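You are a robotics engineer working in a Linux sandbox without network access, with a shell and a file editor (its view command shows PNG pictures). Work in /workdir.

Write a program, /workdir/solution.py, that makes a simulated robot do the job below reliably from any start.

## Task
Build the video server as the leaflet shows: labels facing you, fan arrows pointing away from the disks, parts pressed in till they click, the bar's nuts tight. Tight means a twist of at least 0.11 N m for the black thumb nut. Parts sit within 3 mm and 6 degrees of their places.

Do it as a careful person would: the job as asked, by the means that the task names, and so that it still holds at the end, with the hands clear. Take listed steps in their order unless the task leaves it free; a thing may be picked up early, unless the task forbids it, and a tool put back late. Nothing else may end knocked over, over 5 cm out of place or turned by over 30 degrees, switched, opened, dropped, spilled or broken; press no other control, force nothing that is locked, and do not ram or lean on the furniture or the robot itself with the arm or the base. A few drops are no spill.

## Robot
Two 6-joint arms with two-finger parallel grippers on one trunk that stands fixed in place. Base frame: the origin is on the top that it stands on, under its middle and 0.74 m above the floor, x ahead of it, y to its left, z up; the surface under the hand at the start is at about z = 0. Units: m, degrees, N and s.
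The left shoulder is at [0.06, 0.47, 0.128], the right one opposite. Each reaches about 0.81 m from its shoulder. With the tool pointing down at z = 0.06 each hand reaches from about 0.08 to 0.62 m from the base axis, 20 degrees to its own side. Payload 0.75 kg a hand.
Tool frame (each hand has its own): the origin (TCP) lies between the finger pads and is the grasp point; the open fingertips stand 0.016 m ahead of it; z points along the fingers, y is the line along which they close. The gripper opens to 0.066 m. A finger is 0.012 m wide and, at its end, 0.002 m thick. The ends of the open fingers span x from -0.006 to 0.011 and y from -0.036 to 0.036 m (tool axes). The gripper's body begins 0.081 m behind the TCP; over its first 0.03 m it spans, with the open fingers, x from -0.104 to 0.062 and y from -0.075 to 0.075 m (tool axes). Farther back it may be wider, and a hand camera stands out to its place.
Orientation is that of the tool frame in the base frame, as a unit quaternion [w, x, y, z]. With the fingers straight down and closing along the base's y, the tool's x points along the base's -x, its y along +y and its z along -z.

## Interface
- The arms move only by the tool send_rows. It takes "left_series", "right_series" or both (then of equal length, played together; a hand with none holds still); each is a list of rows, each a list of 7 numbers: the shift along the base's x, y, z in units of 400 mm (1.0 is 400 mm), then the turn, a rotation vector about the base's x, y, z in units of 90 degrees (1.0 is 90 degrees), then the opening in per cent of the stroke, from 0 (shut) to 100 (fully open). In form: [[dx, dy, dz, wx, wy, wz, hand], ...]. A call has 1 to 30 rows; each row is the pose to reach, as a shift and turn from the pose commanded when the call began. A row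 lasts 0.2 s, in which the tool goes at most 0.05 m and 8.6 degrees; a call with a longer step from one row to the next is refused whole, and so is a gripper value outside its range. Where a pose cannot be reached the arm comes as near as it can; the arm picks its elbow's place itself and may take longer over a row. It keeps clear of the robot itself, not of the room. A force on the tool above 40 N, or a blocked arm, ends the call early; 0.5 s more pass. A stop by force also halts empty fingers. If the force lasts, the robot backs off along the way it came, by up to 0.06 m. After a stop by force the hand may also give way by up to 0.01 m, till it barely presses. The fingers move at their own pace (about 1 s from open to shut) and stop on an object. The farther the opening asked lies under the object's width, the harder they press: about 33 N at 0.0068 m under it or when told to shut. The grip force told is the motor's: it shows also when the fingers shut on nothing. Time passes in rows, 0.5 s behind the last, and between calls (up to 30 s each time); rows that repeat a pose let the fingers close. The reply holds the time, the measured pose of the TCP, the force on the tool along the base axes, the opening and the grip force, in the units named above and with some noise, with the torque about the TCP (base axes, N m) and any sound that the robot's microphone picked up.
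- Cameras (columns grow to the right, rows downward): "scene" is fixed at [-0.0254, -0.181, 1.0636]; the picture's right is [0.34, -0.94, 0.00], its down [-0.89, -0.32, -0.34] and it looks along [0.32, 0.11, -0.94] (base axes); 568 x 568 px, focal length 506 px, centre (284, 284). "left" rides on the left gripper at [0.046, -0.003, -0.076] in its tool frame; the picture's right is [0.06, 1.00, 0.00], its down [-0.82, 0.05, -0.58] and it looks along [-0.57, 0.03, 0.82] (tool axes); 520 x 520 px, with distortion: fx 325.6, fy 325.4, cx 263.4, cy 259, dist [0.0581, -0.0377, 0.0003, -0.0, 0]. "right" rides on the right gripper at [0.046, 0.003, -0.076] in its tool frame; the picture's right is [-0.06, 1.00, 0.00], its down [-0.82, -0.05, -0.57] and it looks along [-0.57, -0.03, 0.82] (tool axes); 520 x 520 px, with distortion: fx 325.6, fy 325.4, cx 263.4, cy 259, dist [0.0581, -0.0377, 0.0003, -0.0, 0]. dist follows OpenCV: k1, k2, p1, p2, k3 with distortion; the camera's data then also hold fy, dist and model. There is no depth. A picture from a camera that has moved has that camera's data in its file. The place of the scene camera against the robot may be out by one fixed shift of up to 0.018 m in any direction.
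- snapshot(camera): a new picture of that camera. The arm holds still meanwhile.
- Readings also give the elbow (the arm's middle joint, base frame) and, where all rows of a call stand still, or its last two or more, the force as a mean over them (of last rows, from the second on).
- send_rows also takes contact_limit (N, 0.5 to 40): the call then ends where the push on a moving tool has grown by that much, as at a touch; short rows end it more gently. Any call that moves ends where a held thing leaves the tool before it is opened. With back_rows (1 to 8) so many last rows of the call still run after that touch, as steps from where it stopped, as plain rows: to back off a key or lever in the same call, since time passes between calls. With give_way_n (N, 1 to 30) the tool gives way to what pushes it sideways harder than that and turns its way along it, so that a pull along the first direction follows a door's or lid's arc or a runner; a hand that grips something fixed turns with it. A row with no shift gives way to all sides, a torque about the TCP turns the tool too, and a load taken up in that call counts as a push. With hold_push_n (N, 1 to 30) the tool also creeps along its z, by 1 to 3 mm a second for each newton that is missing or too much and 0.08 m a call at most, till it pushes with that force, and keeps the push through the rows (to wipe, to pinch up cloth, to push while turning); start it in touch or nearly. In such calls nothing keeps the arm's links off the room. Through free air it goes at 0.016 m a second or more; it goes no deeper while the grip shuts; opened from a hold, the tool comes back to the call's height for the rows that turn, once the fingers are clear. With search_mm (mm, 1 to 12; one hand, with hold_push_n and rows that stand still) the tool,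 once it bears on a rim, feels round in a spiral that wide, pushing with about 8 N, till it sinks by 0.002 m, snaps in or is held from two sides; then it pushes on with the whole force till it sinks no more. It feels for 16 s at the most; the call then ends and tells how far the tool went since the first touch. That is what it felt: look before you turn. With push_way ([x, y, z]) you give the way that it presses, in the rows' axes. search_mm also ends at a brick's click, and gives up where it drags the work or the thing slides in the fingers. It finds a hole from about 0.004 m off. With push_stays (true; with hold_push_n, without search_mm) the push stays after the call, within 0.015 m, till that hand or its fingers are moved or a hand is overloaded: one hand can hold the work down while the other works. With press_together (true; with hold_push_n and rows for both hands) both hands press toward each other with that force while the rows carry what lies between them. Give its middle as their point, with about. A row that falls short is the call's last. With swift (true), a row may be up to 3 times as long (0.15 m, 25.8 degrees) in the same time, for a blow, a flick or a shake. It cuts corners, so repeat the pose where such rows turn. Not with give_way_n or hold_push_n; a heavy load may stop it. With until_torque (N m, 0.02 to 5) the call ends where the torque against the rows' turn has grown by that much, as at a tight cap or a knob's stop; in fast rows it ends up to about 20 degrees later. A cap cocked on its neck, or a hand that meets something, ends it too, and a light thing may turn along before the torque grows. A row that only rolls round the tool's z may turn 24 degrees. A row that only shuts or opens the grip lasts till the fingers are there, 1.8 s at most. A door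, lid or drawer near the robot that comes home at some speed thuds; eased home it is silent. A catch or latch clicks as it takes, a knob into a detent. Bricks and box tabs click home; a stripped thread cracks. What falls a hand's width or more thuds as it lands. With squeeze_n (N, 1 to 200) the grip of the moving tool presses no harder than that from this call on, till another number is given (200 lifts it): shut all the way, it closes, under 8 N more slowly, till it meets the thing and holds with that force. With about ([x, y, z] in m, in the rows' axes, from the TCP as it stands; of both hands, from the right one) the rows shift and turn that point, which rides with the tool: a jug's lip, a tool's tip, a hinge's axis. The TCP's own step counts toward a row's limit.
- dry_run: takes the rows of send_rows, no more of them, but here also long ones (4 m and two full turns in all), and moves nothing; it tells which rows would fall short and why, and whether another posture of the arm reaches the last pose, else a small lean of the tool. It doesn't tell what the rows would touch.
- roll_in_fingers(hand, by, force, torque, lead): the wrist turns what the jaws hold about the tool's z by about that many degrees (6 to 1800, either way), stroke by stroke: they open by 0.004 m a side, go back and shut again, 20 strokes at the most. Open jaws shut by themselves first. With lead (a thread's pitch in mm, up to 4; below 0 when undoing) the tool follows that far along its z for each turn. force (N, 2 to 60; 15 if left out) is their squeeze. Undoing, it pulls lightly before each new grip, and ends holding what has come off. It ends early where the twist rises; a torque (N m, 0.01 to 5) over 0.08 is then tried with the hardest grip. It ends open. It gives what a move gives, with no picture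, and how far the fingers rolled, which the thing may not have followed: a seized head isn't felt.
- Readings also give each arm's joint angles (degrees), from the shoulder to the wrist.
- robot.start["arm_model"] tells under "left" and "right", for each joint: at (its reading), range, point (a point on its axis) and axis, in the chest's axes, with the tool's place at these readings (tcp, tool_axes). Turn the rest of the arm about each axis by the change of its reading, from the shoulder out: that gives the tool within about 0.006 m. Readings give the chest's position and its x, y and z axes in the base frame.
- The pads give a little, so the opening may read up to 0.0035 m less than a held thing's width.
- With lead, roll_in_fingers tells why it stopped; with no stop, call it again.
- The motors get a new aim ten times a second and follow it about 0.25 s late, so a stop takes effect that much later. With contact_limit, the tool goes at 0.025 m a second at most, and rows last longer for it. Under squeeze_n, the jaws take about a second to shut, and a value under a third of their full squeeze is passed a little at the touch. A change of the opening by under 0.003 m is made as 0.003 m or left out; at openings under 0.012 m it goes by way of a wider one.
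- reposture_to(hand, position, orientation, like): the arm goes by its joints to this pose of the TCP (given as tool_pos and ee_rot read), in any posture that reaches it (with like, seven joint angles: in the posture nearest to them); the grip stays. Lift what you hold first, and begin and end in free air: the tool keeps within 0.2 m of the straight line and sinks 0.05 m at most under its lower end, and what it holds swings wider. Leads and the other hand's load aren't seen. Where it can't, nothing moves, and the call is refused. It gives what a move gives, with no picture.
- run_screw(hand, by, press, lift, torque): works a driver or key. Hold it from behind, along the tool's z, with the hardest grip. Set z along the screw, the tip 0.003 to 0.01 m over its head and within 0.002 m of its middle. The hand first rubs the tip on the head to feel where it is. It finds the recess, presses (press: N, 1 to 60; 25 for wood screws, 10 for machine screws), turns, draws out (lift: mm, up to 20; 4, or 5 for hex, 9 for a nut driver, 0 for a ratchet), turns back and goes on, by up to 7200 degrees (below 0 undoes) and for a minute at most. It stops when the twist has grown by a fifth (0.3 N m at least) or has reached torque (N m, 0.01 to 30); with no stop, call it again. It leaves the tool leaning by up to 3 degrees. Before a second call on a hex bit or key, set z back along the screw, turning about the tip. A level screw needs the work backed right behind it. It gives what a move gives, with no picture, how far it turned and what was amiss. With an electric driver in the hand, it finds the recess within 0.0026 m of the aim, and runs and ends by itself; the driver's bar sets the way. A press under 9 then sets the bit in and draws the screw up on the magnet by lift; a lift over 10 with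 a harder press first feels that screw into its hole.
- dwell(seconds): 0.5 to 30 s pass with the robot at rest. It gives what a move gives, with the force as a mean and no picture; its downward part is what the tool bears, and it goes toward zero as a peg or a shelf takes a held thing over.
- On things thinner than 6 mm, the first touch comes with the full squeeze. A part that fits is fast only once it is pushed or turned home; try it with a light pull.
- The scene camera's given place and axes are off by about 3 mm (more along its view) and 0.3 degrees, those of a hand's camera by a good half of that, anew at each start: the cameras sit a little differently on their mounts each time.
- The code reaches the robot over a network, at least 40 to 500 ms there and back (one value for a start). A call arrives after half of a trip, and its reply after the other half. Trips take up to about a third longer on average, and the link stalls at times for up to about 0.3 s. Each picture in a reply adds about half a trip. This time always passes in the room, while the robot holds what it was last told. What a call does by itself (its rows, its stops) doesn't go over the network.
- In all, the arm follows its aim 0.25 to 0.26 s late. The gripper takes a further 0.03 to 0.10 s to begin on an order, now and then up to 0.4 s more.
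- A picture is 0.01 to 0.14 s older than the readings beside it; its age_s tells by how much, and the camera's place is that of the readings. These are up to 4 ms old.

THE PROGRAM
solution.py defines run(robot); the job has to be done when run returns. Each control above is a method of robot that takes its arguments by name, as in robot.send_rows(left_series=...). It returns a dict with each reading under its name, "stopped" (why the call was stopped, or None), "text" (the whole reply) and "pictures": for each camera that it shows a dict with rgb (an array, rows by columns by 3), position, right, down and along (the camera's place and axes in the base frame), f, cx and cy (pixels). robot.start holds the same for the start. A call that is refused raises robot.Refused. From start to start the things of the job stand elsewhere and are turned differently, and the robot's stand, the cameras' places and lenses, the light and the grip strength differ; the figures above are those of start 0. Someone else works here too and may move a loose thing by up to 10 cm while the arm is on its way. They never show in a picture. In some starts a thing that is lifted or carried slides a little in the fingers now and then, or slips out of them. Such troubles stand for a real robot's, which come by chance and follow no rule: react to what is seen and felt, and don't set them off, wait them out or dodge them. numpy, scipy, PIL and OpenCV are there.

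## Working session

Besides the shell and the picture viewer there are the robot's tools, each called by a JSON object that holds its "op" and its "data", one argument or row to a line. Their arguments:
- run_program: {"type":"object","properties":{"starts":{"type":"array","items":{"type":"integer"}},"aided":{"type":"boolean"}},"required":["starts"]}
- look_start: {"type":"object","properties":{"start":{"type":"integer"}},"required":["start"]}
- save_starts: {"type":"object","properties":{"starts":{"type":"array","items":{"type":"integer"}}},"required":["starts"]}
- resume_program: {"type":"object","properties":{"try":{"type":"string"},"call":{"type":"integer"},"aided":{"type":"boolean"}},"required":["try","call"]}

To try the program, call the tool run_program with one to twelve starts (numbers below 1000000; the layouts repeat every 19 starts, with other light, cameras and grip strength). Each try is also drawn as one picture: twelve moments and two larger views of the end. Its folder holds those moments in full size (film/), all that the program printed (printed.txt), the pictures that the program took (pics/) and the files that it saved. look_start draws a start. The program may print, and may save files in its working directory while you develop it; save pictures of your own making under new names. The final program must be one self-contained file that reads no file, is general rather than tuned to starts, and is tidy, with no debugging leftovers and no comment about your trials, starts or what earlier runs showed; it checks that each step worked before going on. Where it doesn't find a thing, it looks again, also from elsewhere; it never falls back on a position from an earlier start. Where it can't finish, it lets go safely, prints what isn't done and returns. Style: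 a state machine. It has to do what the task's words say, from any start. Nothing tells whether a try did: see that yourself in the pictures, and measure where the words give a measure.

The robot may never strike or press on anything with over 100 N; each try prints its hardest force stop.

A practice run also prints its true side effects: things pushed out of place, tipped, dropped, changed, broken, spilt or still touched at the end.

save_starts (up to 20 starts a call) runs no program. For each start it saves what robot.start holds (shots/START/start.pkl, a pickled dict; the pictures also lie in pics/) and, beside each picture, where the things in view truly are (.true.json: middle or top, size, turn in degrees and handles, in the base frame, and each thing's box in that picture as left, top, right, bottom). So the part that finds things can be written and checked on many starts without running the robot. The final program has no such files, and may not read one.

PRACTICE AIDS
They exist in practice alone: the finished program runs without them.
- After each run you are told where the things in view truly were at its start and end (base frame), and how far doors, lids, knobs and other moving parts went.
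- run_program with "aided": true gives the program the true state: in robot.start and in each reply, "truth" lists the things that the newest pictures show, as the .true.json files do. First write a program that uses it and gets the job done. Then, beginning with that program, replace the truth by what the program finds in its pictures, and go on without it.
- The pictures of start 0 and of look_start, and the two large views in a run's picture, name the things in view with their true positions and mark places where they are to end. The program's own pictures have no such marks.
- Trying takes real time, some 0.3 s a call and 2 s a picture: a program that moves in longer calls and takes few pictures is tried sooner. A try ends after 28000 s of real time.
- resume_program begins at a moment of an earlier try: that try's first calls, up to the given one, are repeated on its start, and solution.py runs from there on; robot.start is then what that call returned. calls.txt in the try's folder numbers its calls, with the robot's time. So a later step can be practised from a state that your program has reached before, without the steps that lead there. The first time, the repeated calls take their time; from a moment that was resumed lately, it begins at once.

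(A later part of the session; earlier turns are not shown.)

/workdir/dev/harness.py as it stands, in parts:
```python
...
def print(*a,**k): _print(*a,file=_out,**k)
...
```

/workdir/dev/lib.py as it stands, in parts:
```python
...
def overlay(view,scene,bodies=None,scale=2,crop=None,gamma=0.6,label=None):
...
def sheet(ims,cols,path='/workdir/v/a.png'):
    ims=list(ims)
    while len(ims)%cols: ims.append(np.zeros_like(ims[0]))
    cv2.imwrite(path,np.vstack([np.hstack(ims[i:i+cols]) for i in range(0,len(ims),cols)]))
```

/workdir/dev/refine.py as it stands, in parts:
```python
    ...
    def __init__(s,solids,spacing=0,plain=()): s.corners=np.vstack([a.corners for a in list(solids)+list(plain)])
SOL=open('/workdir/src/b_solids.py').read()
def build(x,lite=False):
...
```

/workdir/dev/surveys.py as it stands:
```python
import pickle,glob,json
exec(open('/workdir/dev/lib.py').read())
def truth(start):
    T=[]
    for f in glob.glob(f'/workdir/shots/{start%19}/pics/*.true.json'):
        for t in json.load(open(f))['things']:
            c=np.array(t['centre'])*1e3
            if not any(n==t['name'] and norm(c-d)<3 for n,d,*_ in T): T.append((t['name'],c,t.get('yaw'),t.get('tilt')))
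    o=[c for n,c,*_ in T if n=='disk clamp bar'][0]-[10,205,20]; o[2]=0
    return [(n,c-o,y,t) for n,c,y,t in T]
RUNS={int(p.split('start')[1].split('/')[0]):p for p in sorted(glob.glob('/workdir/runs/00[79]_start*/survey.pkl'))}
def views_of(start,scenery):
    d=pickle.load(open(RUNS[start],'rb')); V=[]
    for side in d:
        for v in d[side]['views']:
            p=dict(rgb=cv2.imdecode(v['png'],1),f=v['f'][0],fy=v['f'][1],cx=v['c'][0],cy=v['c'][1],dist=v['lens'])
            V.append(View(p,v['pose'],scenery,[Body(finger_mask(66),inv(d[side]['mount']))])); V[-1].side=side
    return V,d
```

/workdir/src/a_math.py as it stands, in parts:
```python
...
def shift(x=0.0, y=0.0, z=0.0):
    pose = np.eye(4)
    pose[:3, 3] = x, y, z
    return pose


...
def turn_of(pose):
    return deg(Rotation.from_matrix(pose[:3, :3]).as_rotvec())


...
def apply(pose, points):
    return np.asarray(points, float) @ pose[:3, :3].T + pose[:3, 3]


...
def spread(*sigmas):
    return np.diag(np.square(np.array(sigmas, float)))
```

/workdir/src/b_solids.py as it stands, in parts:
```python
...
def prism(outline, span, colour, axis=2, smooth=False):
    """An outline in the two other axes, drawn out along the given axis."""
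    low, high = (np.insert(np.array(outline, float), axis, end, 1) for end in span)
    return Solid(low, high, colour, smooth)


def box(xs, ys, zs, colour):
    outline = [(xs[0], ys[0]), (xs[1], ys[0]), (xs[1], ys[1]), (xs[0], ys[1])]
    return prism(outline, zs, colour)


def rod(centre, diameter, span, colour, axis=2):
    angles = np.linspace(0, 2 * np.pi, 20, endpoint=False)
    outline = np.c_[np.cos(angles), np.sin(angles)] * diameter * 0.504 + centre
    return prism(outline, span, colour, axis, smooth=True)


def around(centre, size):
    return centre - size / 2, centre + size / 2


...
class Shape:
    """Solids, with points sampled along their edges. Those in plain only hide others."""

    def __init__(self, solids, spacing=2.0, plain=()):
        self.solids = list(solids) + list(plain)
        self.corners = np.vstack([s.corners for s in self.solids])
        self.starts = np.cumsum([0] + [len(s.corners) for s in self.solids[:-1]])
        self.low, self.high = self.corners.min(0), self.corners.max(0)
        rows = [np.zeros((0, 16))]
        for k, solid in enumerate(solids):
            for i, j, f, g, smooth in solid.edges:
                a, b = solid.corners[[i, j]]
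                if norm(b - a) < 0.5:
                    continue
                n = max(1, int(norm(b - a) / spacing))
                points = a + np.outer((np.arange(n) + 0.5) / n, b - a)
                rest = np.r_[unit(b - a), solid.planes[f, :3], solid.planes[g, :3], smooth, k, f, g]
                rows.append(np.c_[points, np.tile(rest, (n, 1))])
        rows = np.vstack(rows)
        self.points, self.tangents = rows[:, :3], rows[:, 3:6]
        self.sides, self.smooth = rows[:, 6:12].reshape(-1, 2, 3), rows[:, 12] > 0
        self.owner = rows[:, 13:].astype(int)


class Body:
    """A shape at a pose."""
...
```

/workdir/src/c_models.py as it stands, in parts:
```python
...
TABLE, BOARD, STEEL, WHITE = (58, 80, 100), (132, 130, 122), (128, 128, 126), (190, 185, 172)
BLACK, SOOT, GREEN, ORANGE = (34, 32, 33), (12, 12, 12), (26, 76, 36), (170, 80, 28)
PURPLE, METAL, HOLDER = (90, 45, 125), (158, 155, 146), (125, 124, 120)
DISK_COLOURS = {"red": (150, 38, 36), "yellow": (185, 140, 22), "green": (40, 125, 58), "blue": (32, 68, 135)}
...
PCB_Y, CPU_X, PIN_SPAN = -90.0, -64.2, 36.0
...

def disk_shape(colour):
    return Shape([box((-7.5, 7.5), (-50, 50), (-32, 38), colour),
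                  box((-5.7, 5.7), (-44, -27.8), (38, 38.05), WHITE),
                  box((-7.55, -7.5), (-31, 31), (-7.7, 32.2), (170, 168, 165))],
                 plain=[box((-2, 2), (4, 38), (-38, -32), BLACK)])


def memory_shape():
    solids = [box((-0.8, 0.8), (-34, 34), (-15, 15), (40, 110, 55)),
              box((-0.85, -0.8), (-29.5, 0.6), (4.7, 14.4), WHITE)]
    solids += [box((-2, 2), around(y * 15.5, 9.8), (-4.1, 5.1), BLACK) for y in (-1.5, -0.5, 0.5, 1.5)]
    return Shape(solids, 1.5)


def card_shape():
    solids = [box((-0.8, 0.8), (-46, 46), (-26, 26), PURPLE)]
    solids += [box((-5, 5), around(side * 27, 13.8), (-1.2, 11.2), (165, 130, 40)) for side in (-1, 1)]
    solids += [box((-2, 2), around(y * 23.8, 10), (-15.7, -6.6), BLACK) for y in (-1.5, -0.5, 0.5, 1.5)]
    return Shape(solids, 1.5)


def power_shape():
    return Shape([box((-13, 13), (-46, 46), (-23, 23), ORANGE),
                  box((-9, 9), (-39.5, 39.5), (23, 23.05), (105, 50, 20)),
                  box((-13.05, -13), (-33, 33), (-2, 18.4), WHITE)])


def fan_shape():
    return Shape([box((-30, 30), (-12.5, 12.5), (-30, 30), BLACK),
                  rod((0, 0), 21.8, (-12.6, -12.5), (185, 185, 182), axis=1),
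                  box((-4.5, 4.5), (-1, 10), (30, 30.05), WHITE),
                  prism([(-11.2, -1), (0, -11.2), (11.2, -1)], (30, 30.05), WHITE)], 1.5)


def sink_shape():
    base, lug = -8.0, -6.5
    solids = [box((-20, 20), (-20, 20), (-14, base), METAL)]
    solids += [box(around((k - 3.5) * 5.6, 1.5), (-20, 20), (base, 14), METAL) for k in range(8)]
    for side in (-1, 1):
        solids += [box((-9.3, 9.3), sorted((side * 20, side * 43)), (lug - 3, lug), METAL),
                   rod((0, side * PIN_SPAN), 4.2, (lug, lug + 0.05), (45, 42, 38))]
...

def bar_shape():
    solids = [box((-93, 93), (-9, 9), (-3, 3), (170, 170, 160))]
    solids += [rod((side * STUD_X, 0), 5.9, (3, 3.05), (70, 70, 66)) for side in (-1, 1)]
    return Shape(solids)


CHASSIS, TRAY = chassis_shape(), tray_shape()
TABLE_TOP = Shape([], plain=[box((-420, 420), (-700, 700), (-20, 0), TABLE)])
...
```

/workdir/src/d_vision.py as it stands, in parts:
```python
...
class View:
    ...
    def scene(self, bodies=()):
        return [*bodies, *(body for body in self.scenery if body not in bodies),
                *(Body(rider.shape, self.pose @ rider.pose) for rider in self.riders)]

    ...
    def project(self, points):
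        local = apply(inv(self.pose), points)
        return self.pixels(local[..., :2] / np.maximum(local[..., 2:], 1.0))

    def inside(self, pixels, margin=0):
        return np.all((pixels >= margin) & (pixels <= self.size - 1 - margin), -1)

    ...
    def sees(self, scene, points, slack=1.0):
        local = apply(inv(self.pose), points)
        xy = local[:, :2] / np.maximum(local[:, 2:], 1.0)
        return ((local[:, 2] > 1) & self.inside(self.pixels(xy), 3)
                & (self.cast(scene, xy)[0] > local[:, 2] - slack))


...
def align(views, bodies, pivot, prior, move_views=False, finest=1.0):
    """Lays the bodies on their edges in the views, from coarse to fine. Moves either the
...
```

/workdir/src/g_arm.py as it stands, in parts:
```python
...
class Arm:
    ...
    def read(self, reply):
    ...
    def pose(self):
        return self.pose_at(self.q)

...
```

View /workdir/v/a.png

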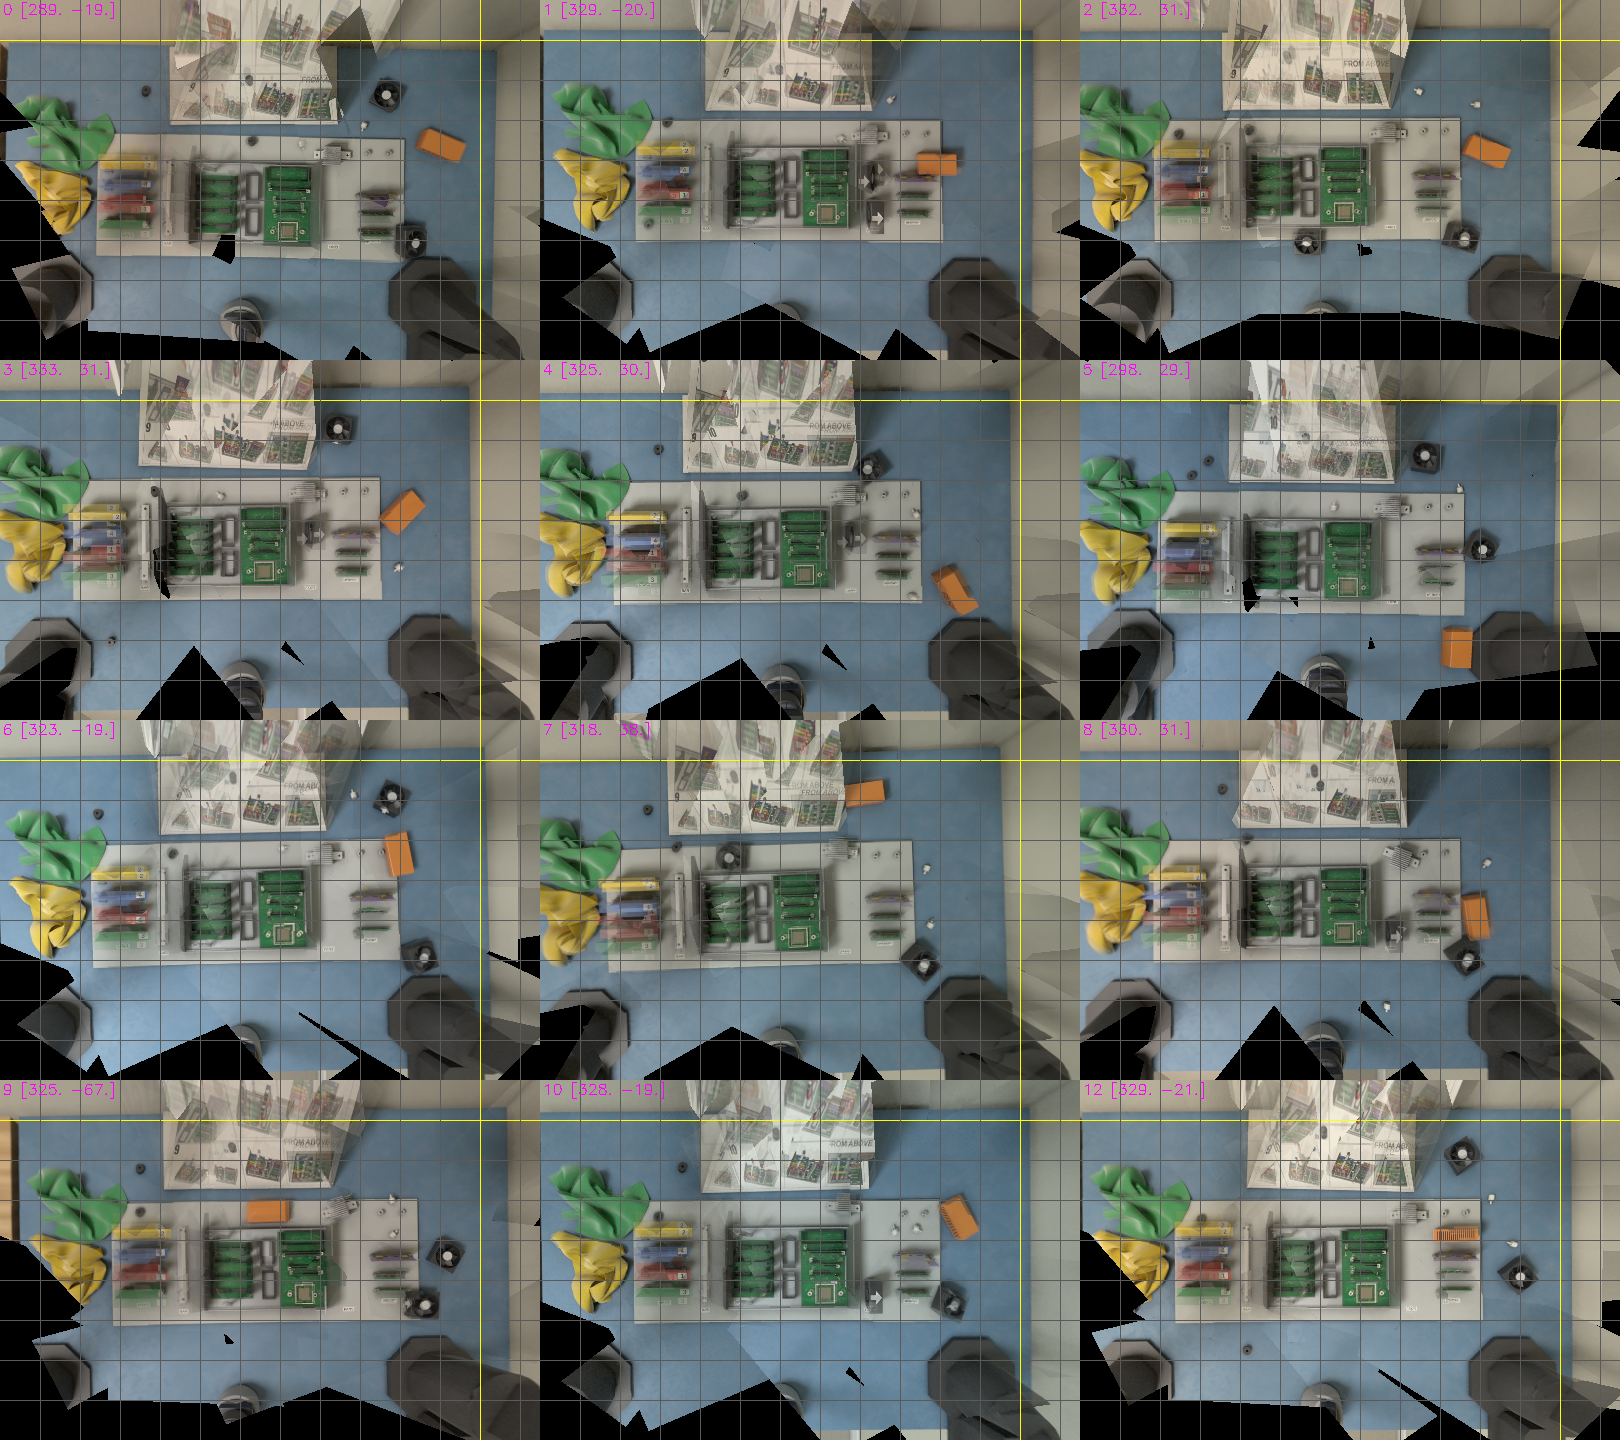

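```bash
cd /workdir && python - <<'EOF'
exec(open('/workdir/dev/surveys.py').read())
I=np.eye(4); sc=[Body(CHASSIS,I),Body(TRAY,I),Body(TABLE_TOP,I)]
# close-ups of the card, the power module, the fans and the leaflet's back
ims=[]
def crop(s,p,h,n=3,shape=None,pose=None):
    V,d=views_of(s,sc); p=np.array(p,float)
    V=[v for v in V if v.inside(v.project(p),30) and v.sees(v.scene()[-1:],p[None])[0]]; V.sort(key=lambda v:norm(v.pose[:3,3]-p))
    for v in V[:n]:
        B=[Body(shape,pose)] if shape else []
        r=h*325/norm(v.pose[:3,3]-p); im=overlay(v,v.scene(B),B or [Body(PIN,shift(0,0,-500))],scale=4,crop=(p,r)); ims.append(cv2.resize(im,(380,380)))
crop(12,(32,-310,40),65,4,CARD,shift(32,-310,34)); crop(12,(82,-310,31),65,2,POWER,shift(82,-310,31)); crop(4,(-55,-305,23),55,2,MEMORY,shift(-55,-305,23)); crop(4,(-125,-460,20),65,3); crop(10,(130,-420,20),65,2);crop(3,(130,-205,22),60,2,SINK,shift(130,-205,22))
sheet(ims,5)
EOF
```

```text
(no output)
```

View /workdir/v/a.png

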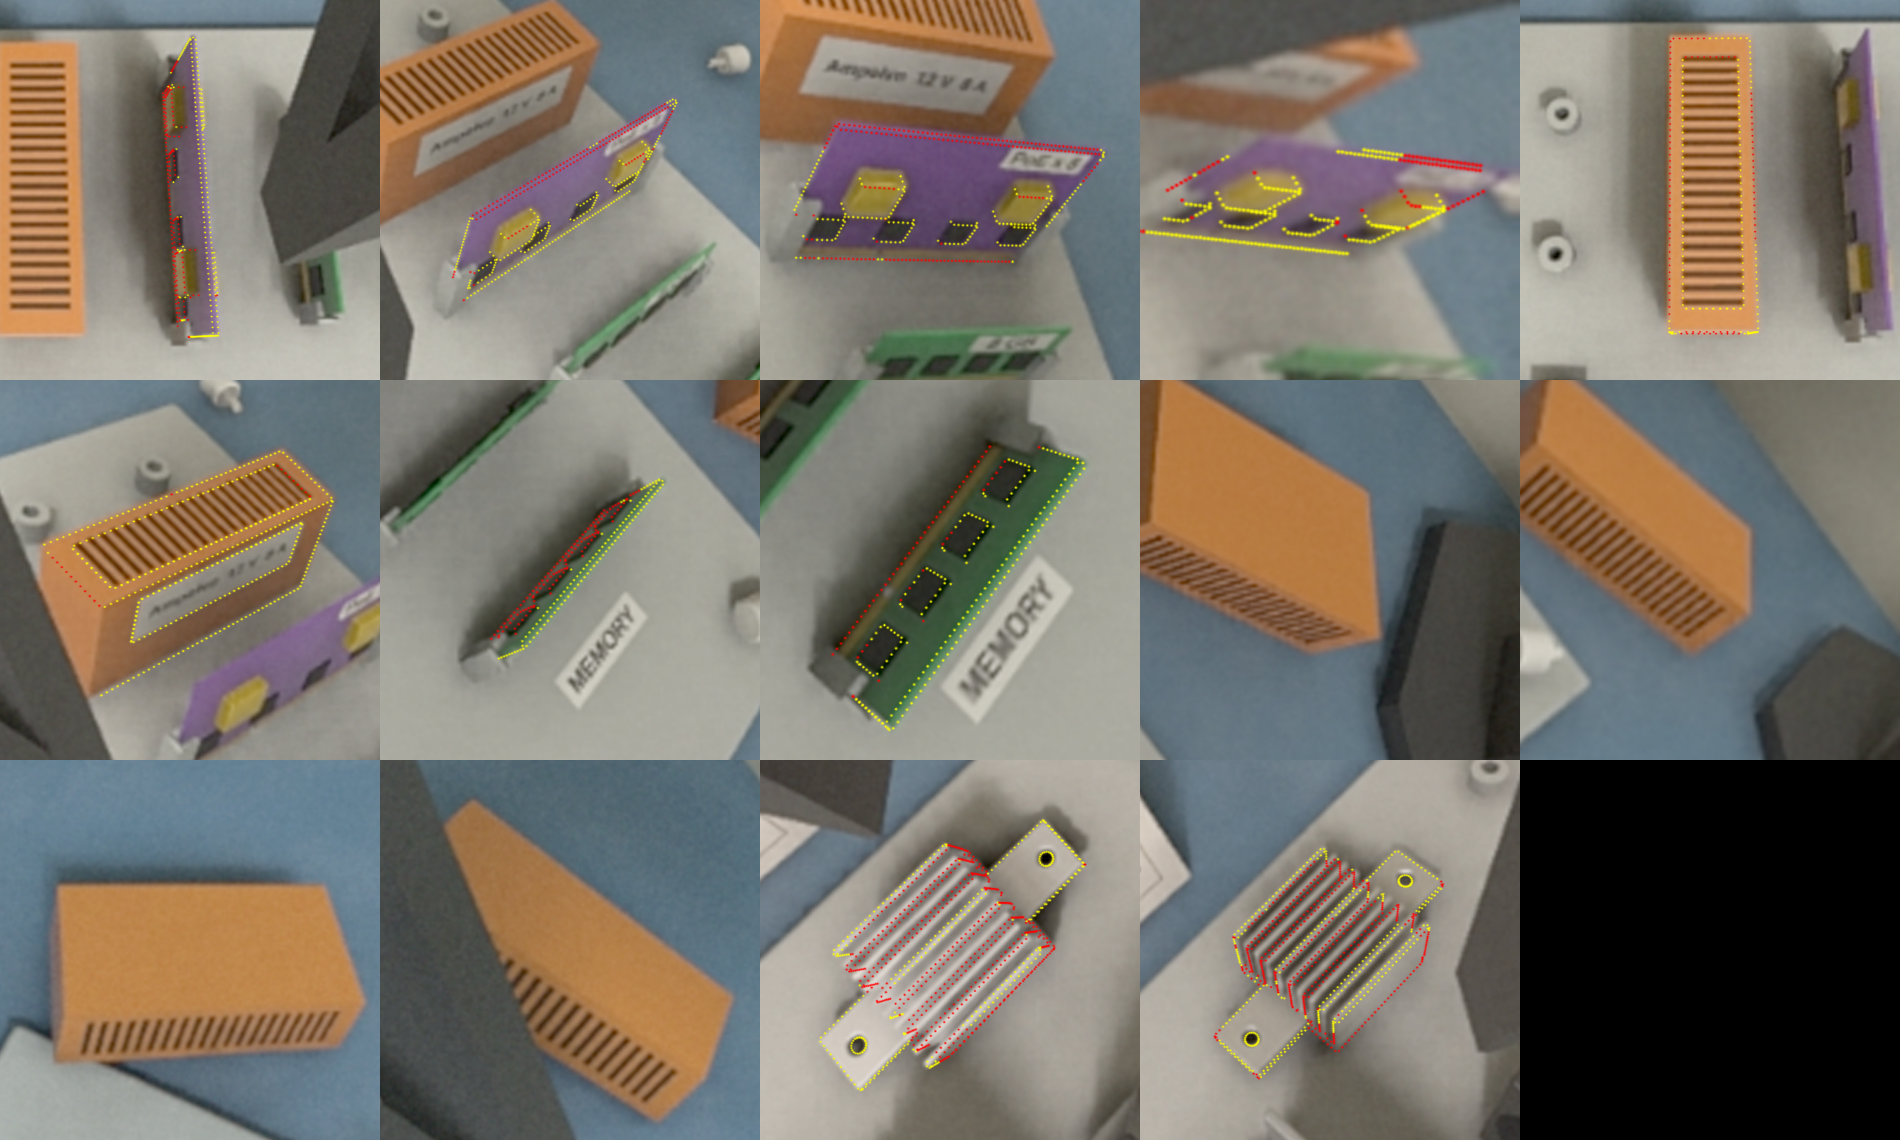

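```bash
cd /workdir && python - <<'EOF'
import cv2,numpy as np
a=[cv2.imread(f)[y:y+520,x:x+520] for f,x,y in (('runs/010_start1/o001_sink_pre.jpg',260,330),('runs/010_start12/o001_sink_pre.jpg',260,330),('runs/010_start12/o003_sink_over.jpg',260,330))]
cv2.imwrite('v/a.png',np.hstack(a))
EOF
```

```text
(no output)
```

View /workdir/v/a.png

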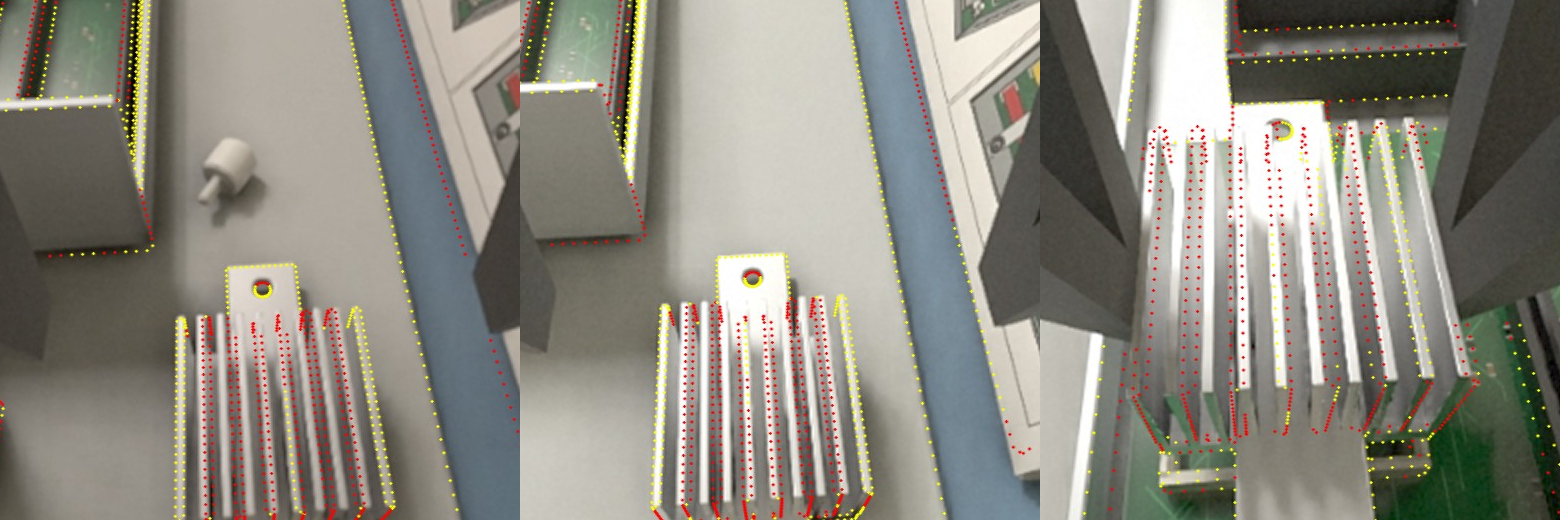

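```bash
cd /workdir && python - <<'EOF'
s=open('src/b_solids.py').read()
s=s.replace('''    """Solids, with points sampled along their edges. Those in plain only hide others."""

    def __init__(self, solids, spacing=2.0, plain=()):
        self.solids = list(solids) + list(plain)
''','''    """Solids, with points sampled along their edges. Those in plain only hide others.
    Marks are thin solids that tell the sides of a part apart, the most telling one first."""

    def __init__(self, solids, spacing=2.0, plain=(), marks=()):
        solids, self.marks = [*marks, *solids], marks
        self.solids = solids + list(plain)
''')
s=s.replace('''        rows = [np.zeros((0, 16))]''','''        rows = [np.zeros((0, 14))]''')
s=s.replace("smooth, k, f, g]","smooth, k]").replace("self.owner = rows[:, 13:].astype(int)","self.marked = rows[:, 13] < len(marks)")
open('src/b_solids.py','w').write(s)

s=open('src/c_models.py').read()
a=s.index('def disk_shape'); b=s.index('def bar_shape')
s=s[:a]+'''def disk_shape(colour):
    return Shape([box((-7.5, 7.5), (-50, 50), (-32, 38), colour)], plain=[box((-2, 2), (4, 38), (-38, -32), BLACK)],
                 marks=[box((-7.55, -7.5), (-31, 31), (-7.7, 32.2), (170, 168, 165)),
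                        box((-5.7, 5.7), (-44, -27.8), (38, 38.05), WHITE)])


def memory_shape():
    solids = [box((-0.8, 0.8), (-34, 34), (-11, 15), LEAF), box((-0.8, 0.8), (-34, 34), (-15, -11), GOLD)]
    solids += [box((-2, 2), around(y * 15.5, 9.8), (-4.1, 5.1), BLACK) for y in (-1.5, -0.5, 0.5, 1.5)]
    return Shape(solids, 1.5, marks=[box((-0.85, -0.8), (-29.5, 0.6), (5.3, 14.2), WHITE)])


def card_shape():
    solids = [box((-0.8, 0.8), (-46, 46), (-21, 26), PURPLE), box((-0.8, 0.8), (-46, 46), (-26, -21), GOLD)]
    solids += [box((-5, 5), around(side * 27, 13.8), (-1.2, 11.2), (165, 130, 40)) for side in (-1, 1)]
    solids += [box((-2, 2), around(y * 23.8, 10), (-15.7, -6.6), BLACK) for y in (-1.5, -0.5, 0.5, 1.5)]
    return Shape(solids, 1.5, marks=[box((-0.85, -0.8), (-42, -15), (15, 24), WHITE)])


def power_shape():
    return Shape([box((-13, 13), (-46, 46), (-23, 23), ORANGE)],
                 marks=[box((-9, 9), (-39.5, 39.5), (23, 23.05), (105, 50, 20)),
                        box((-13.05, -13), (-33, 33), (-2, 18.4), WHITE)])


def fan_shape():
    return Shape([box((-30, 30), (-12.5, 12.5), (-30, 30), BLACK)], 1.5,
                 marks=[prism([(-11.2, -1), (0, -11.2), (11.2, -1)], (30, 30.05), WHITE),
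                        box((-4.5, 4.5), (-1, 10), (30, 30.05), WHITE),
                        rod((0, 0), 21.8, (-12.6, -12.5), (185, 185, 182), axis=1)])


def sink_shape():
    base, lug = -8.0, -6.5
    solids = [box((-20, 20), (-20, 20), (-14, base), METAL)]
    solids += [box(around((k - 4.5) * 4.33, 1.3), (-20, 20), (base, 14), (175, 172, 165)) for k in range(10)]
    for side in (-1, 1):
        solids += [box((-9.3, 9.3), sorted((side * 20, side * 43)), (lug - 3, lug), METAL),
                   rod((0, side * PIN_SPAN), 4.2, (lug, lug + 0.05), (45, 42, 38))]
    return Shape(solids, 1.5, [box((-19, 19), (-18.5, 18.5), (base, 6), (65, 62, 58))])


'''+s[b:]
s=s.replace('''BLACK, SOOT, GREEN, ORANGE = (34, 32, 33), (12, 12, 12), (26, 76, 36), (170, 80, 28)''','''BLACK, SOOT, GREEN, ORANGE = (34, 32, 33), (12, 12, 12), (26, 76, 36), (170, 80, 28)
LEAF, GOLD = (40, 110, 55), (110, 85, 30)''')
open('src/c_models.py','w').write(s)
EOF
cat > /tmp/leaf.py <<'EOF'
exec(open('/workdir/dev/surveys.py').read())
I=np.eye(4); sc=[Body(CHASSIS,I),Body(TRAY,I),Body(TABLE_TOP,I)]
def mk(half,lean,L=300):
    c,s=np.cos(rad(lean)),np.sin(rad(lean))
    return Shape([prism([(0,0),(L*s,L*c),(L*s+3*c,L*c-3*s),(3.5,0)],(-half,half),(175,165,150),axis=1)],3.0)
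ims=[]
for s in (0,3,9,5,12,7):
    V,d=views_of(s,sc); 
    for v,r in zip(V,[r for side in d for r in d[side]['views']]): v.pose=r['cam']
    best=None; sh=mk(210,30)
    cnt=lambda v:v.inside(v.project(apply(shift(195,0,0),sh.points))).sum(); V=sorted(V,key=cnt)[-6:]
    for y in (-30,-10,10,30,50):
        b=Body(sh,shift(195,y,0)); f=align(V,[b],b.pose[:3,3].copy(),spread(7,8,.1,.1,2,1.2),finest=1.8)
        if best is None or f.share>best[0]: best=f.share,b.pose,y
    out=[]
    for half in (205,208,210,212,215):
        b=Body(mk(half,30),best[1].copy()); f=align(V,[b],b.pose[:3,3].copy(),spread(2,3,.1,.1,2,.5)); out.append((round(f.share,2),half,b.pose[:3,3].round(1).tolist(),turn_of(b.pose).round(1).tolist()))
    print(s,max(out),[o[0] for o in out])
    b=Body(sh,best[1]); ims+=[overlay(v,v.scene([b]),[b],scale=1) for v in V[-4:]] if s in (9,0) else []
sheet(ims,4)
EOF
python /tmp/leaf.py
```

```text
0 (np.float64(0.88), 212, [202.6, -8.3, 0.5], [0.8, -2.3, 2.0]) [np.float64(0.77), np.float64(0.81), np.float64(0.88), np.float64(0.88), np.float64(0.77)]
3 (np.float64(0.99), 212, [199.3, 11.1, 0.5], [-0.5, -1.1, -2.4]) [np.float64(0.94), np.float64(0.94), np.float64(0.95), np.float64(0.99), np.float64(0.94)]
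9 (np.float64(0.95), 212, [205.8, 40.2, 0.5], [-0.1, -1.2, -0.7]) [np.float64(0.87), np.float64(0.9), np.float64(0.94), np.float64(0.95), np.float64(0.91)]
5 (np.float64(0.96), 212, [195.9, 0.9, 0.4], [-0.9, -1.5, -0.7]) [np.float64(0.91), np.float64(0.92), np.float64(0.92), np.float64(0.96), np.float64(0.93)]
12 (np.float64(0.94), 210, [197.7, -10.5, 0.6], [-0.1, -1.0, -1.9]) [np.float64(0.77), np.float64(0.92), np.float64(0.94), np.float64(0.88), np.float64(0.77)]
7 (np.float64(0.97), 212, [203.4, 14.0, 0.5], [-0.6, -0.9, -1.2]) [np.float64(0.95), np.float64(0.92), np.float64(0.97), np.float64(0.97), np.float64(0.87)]
```

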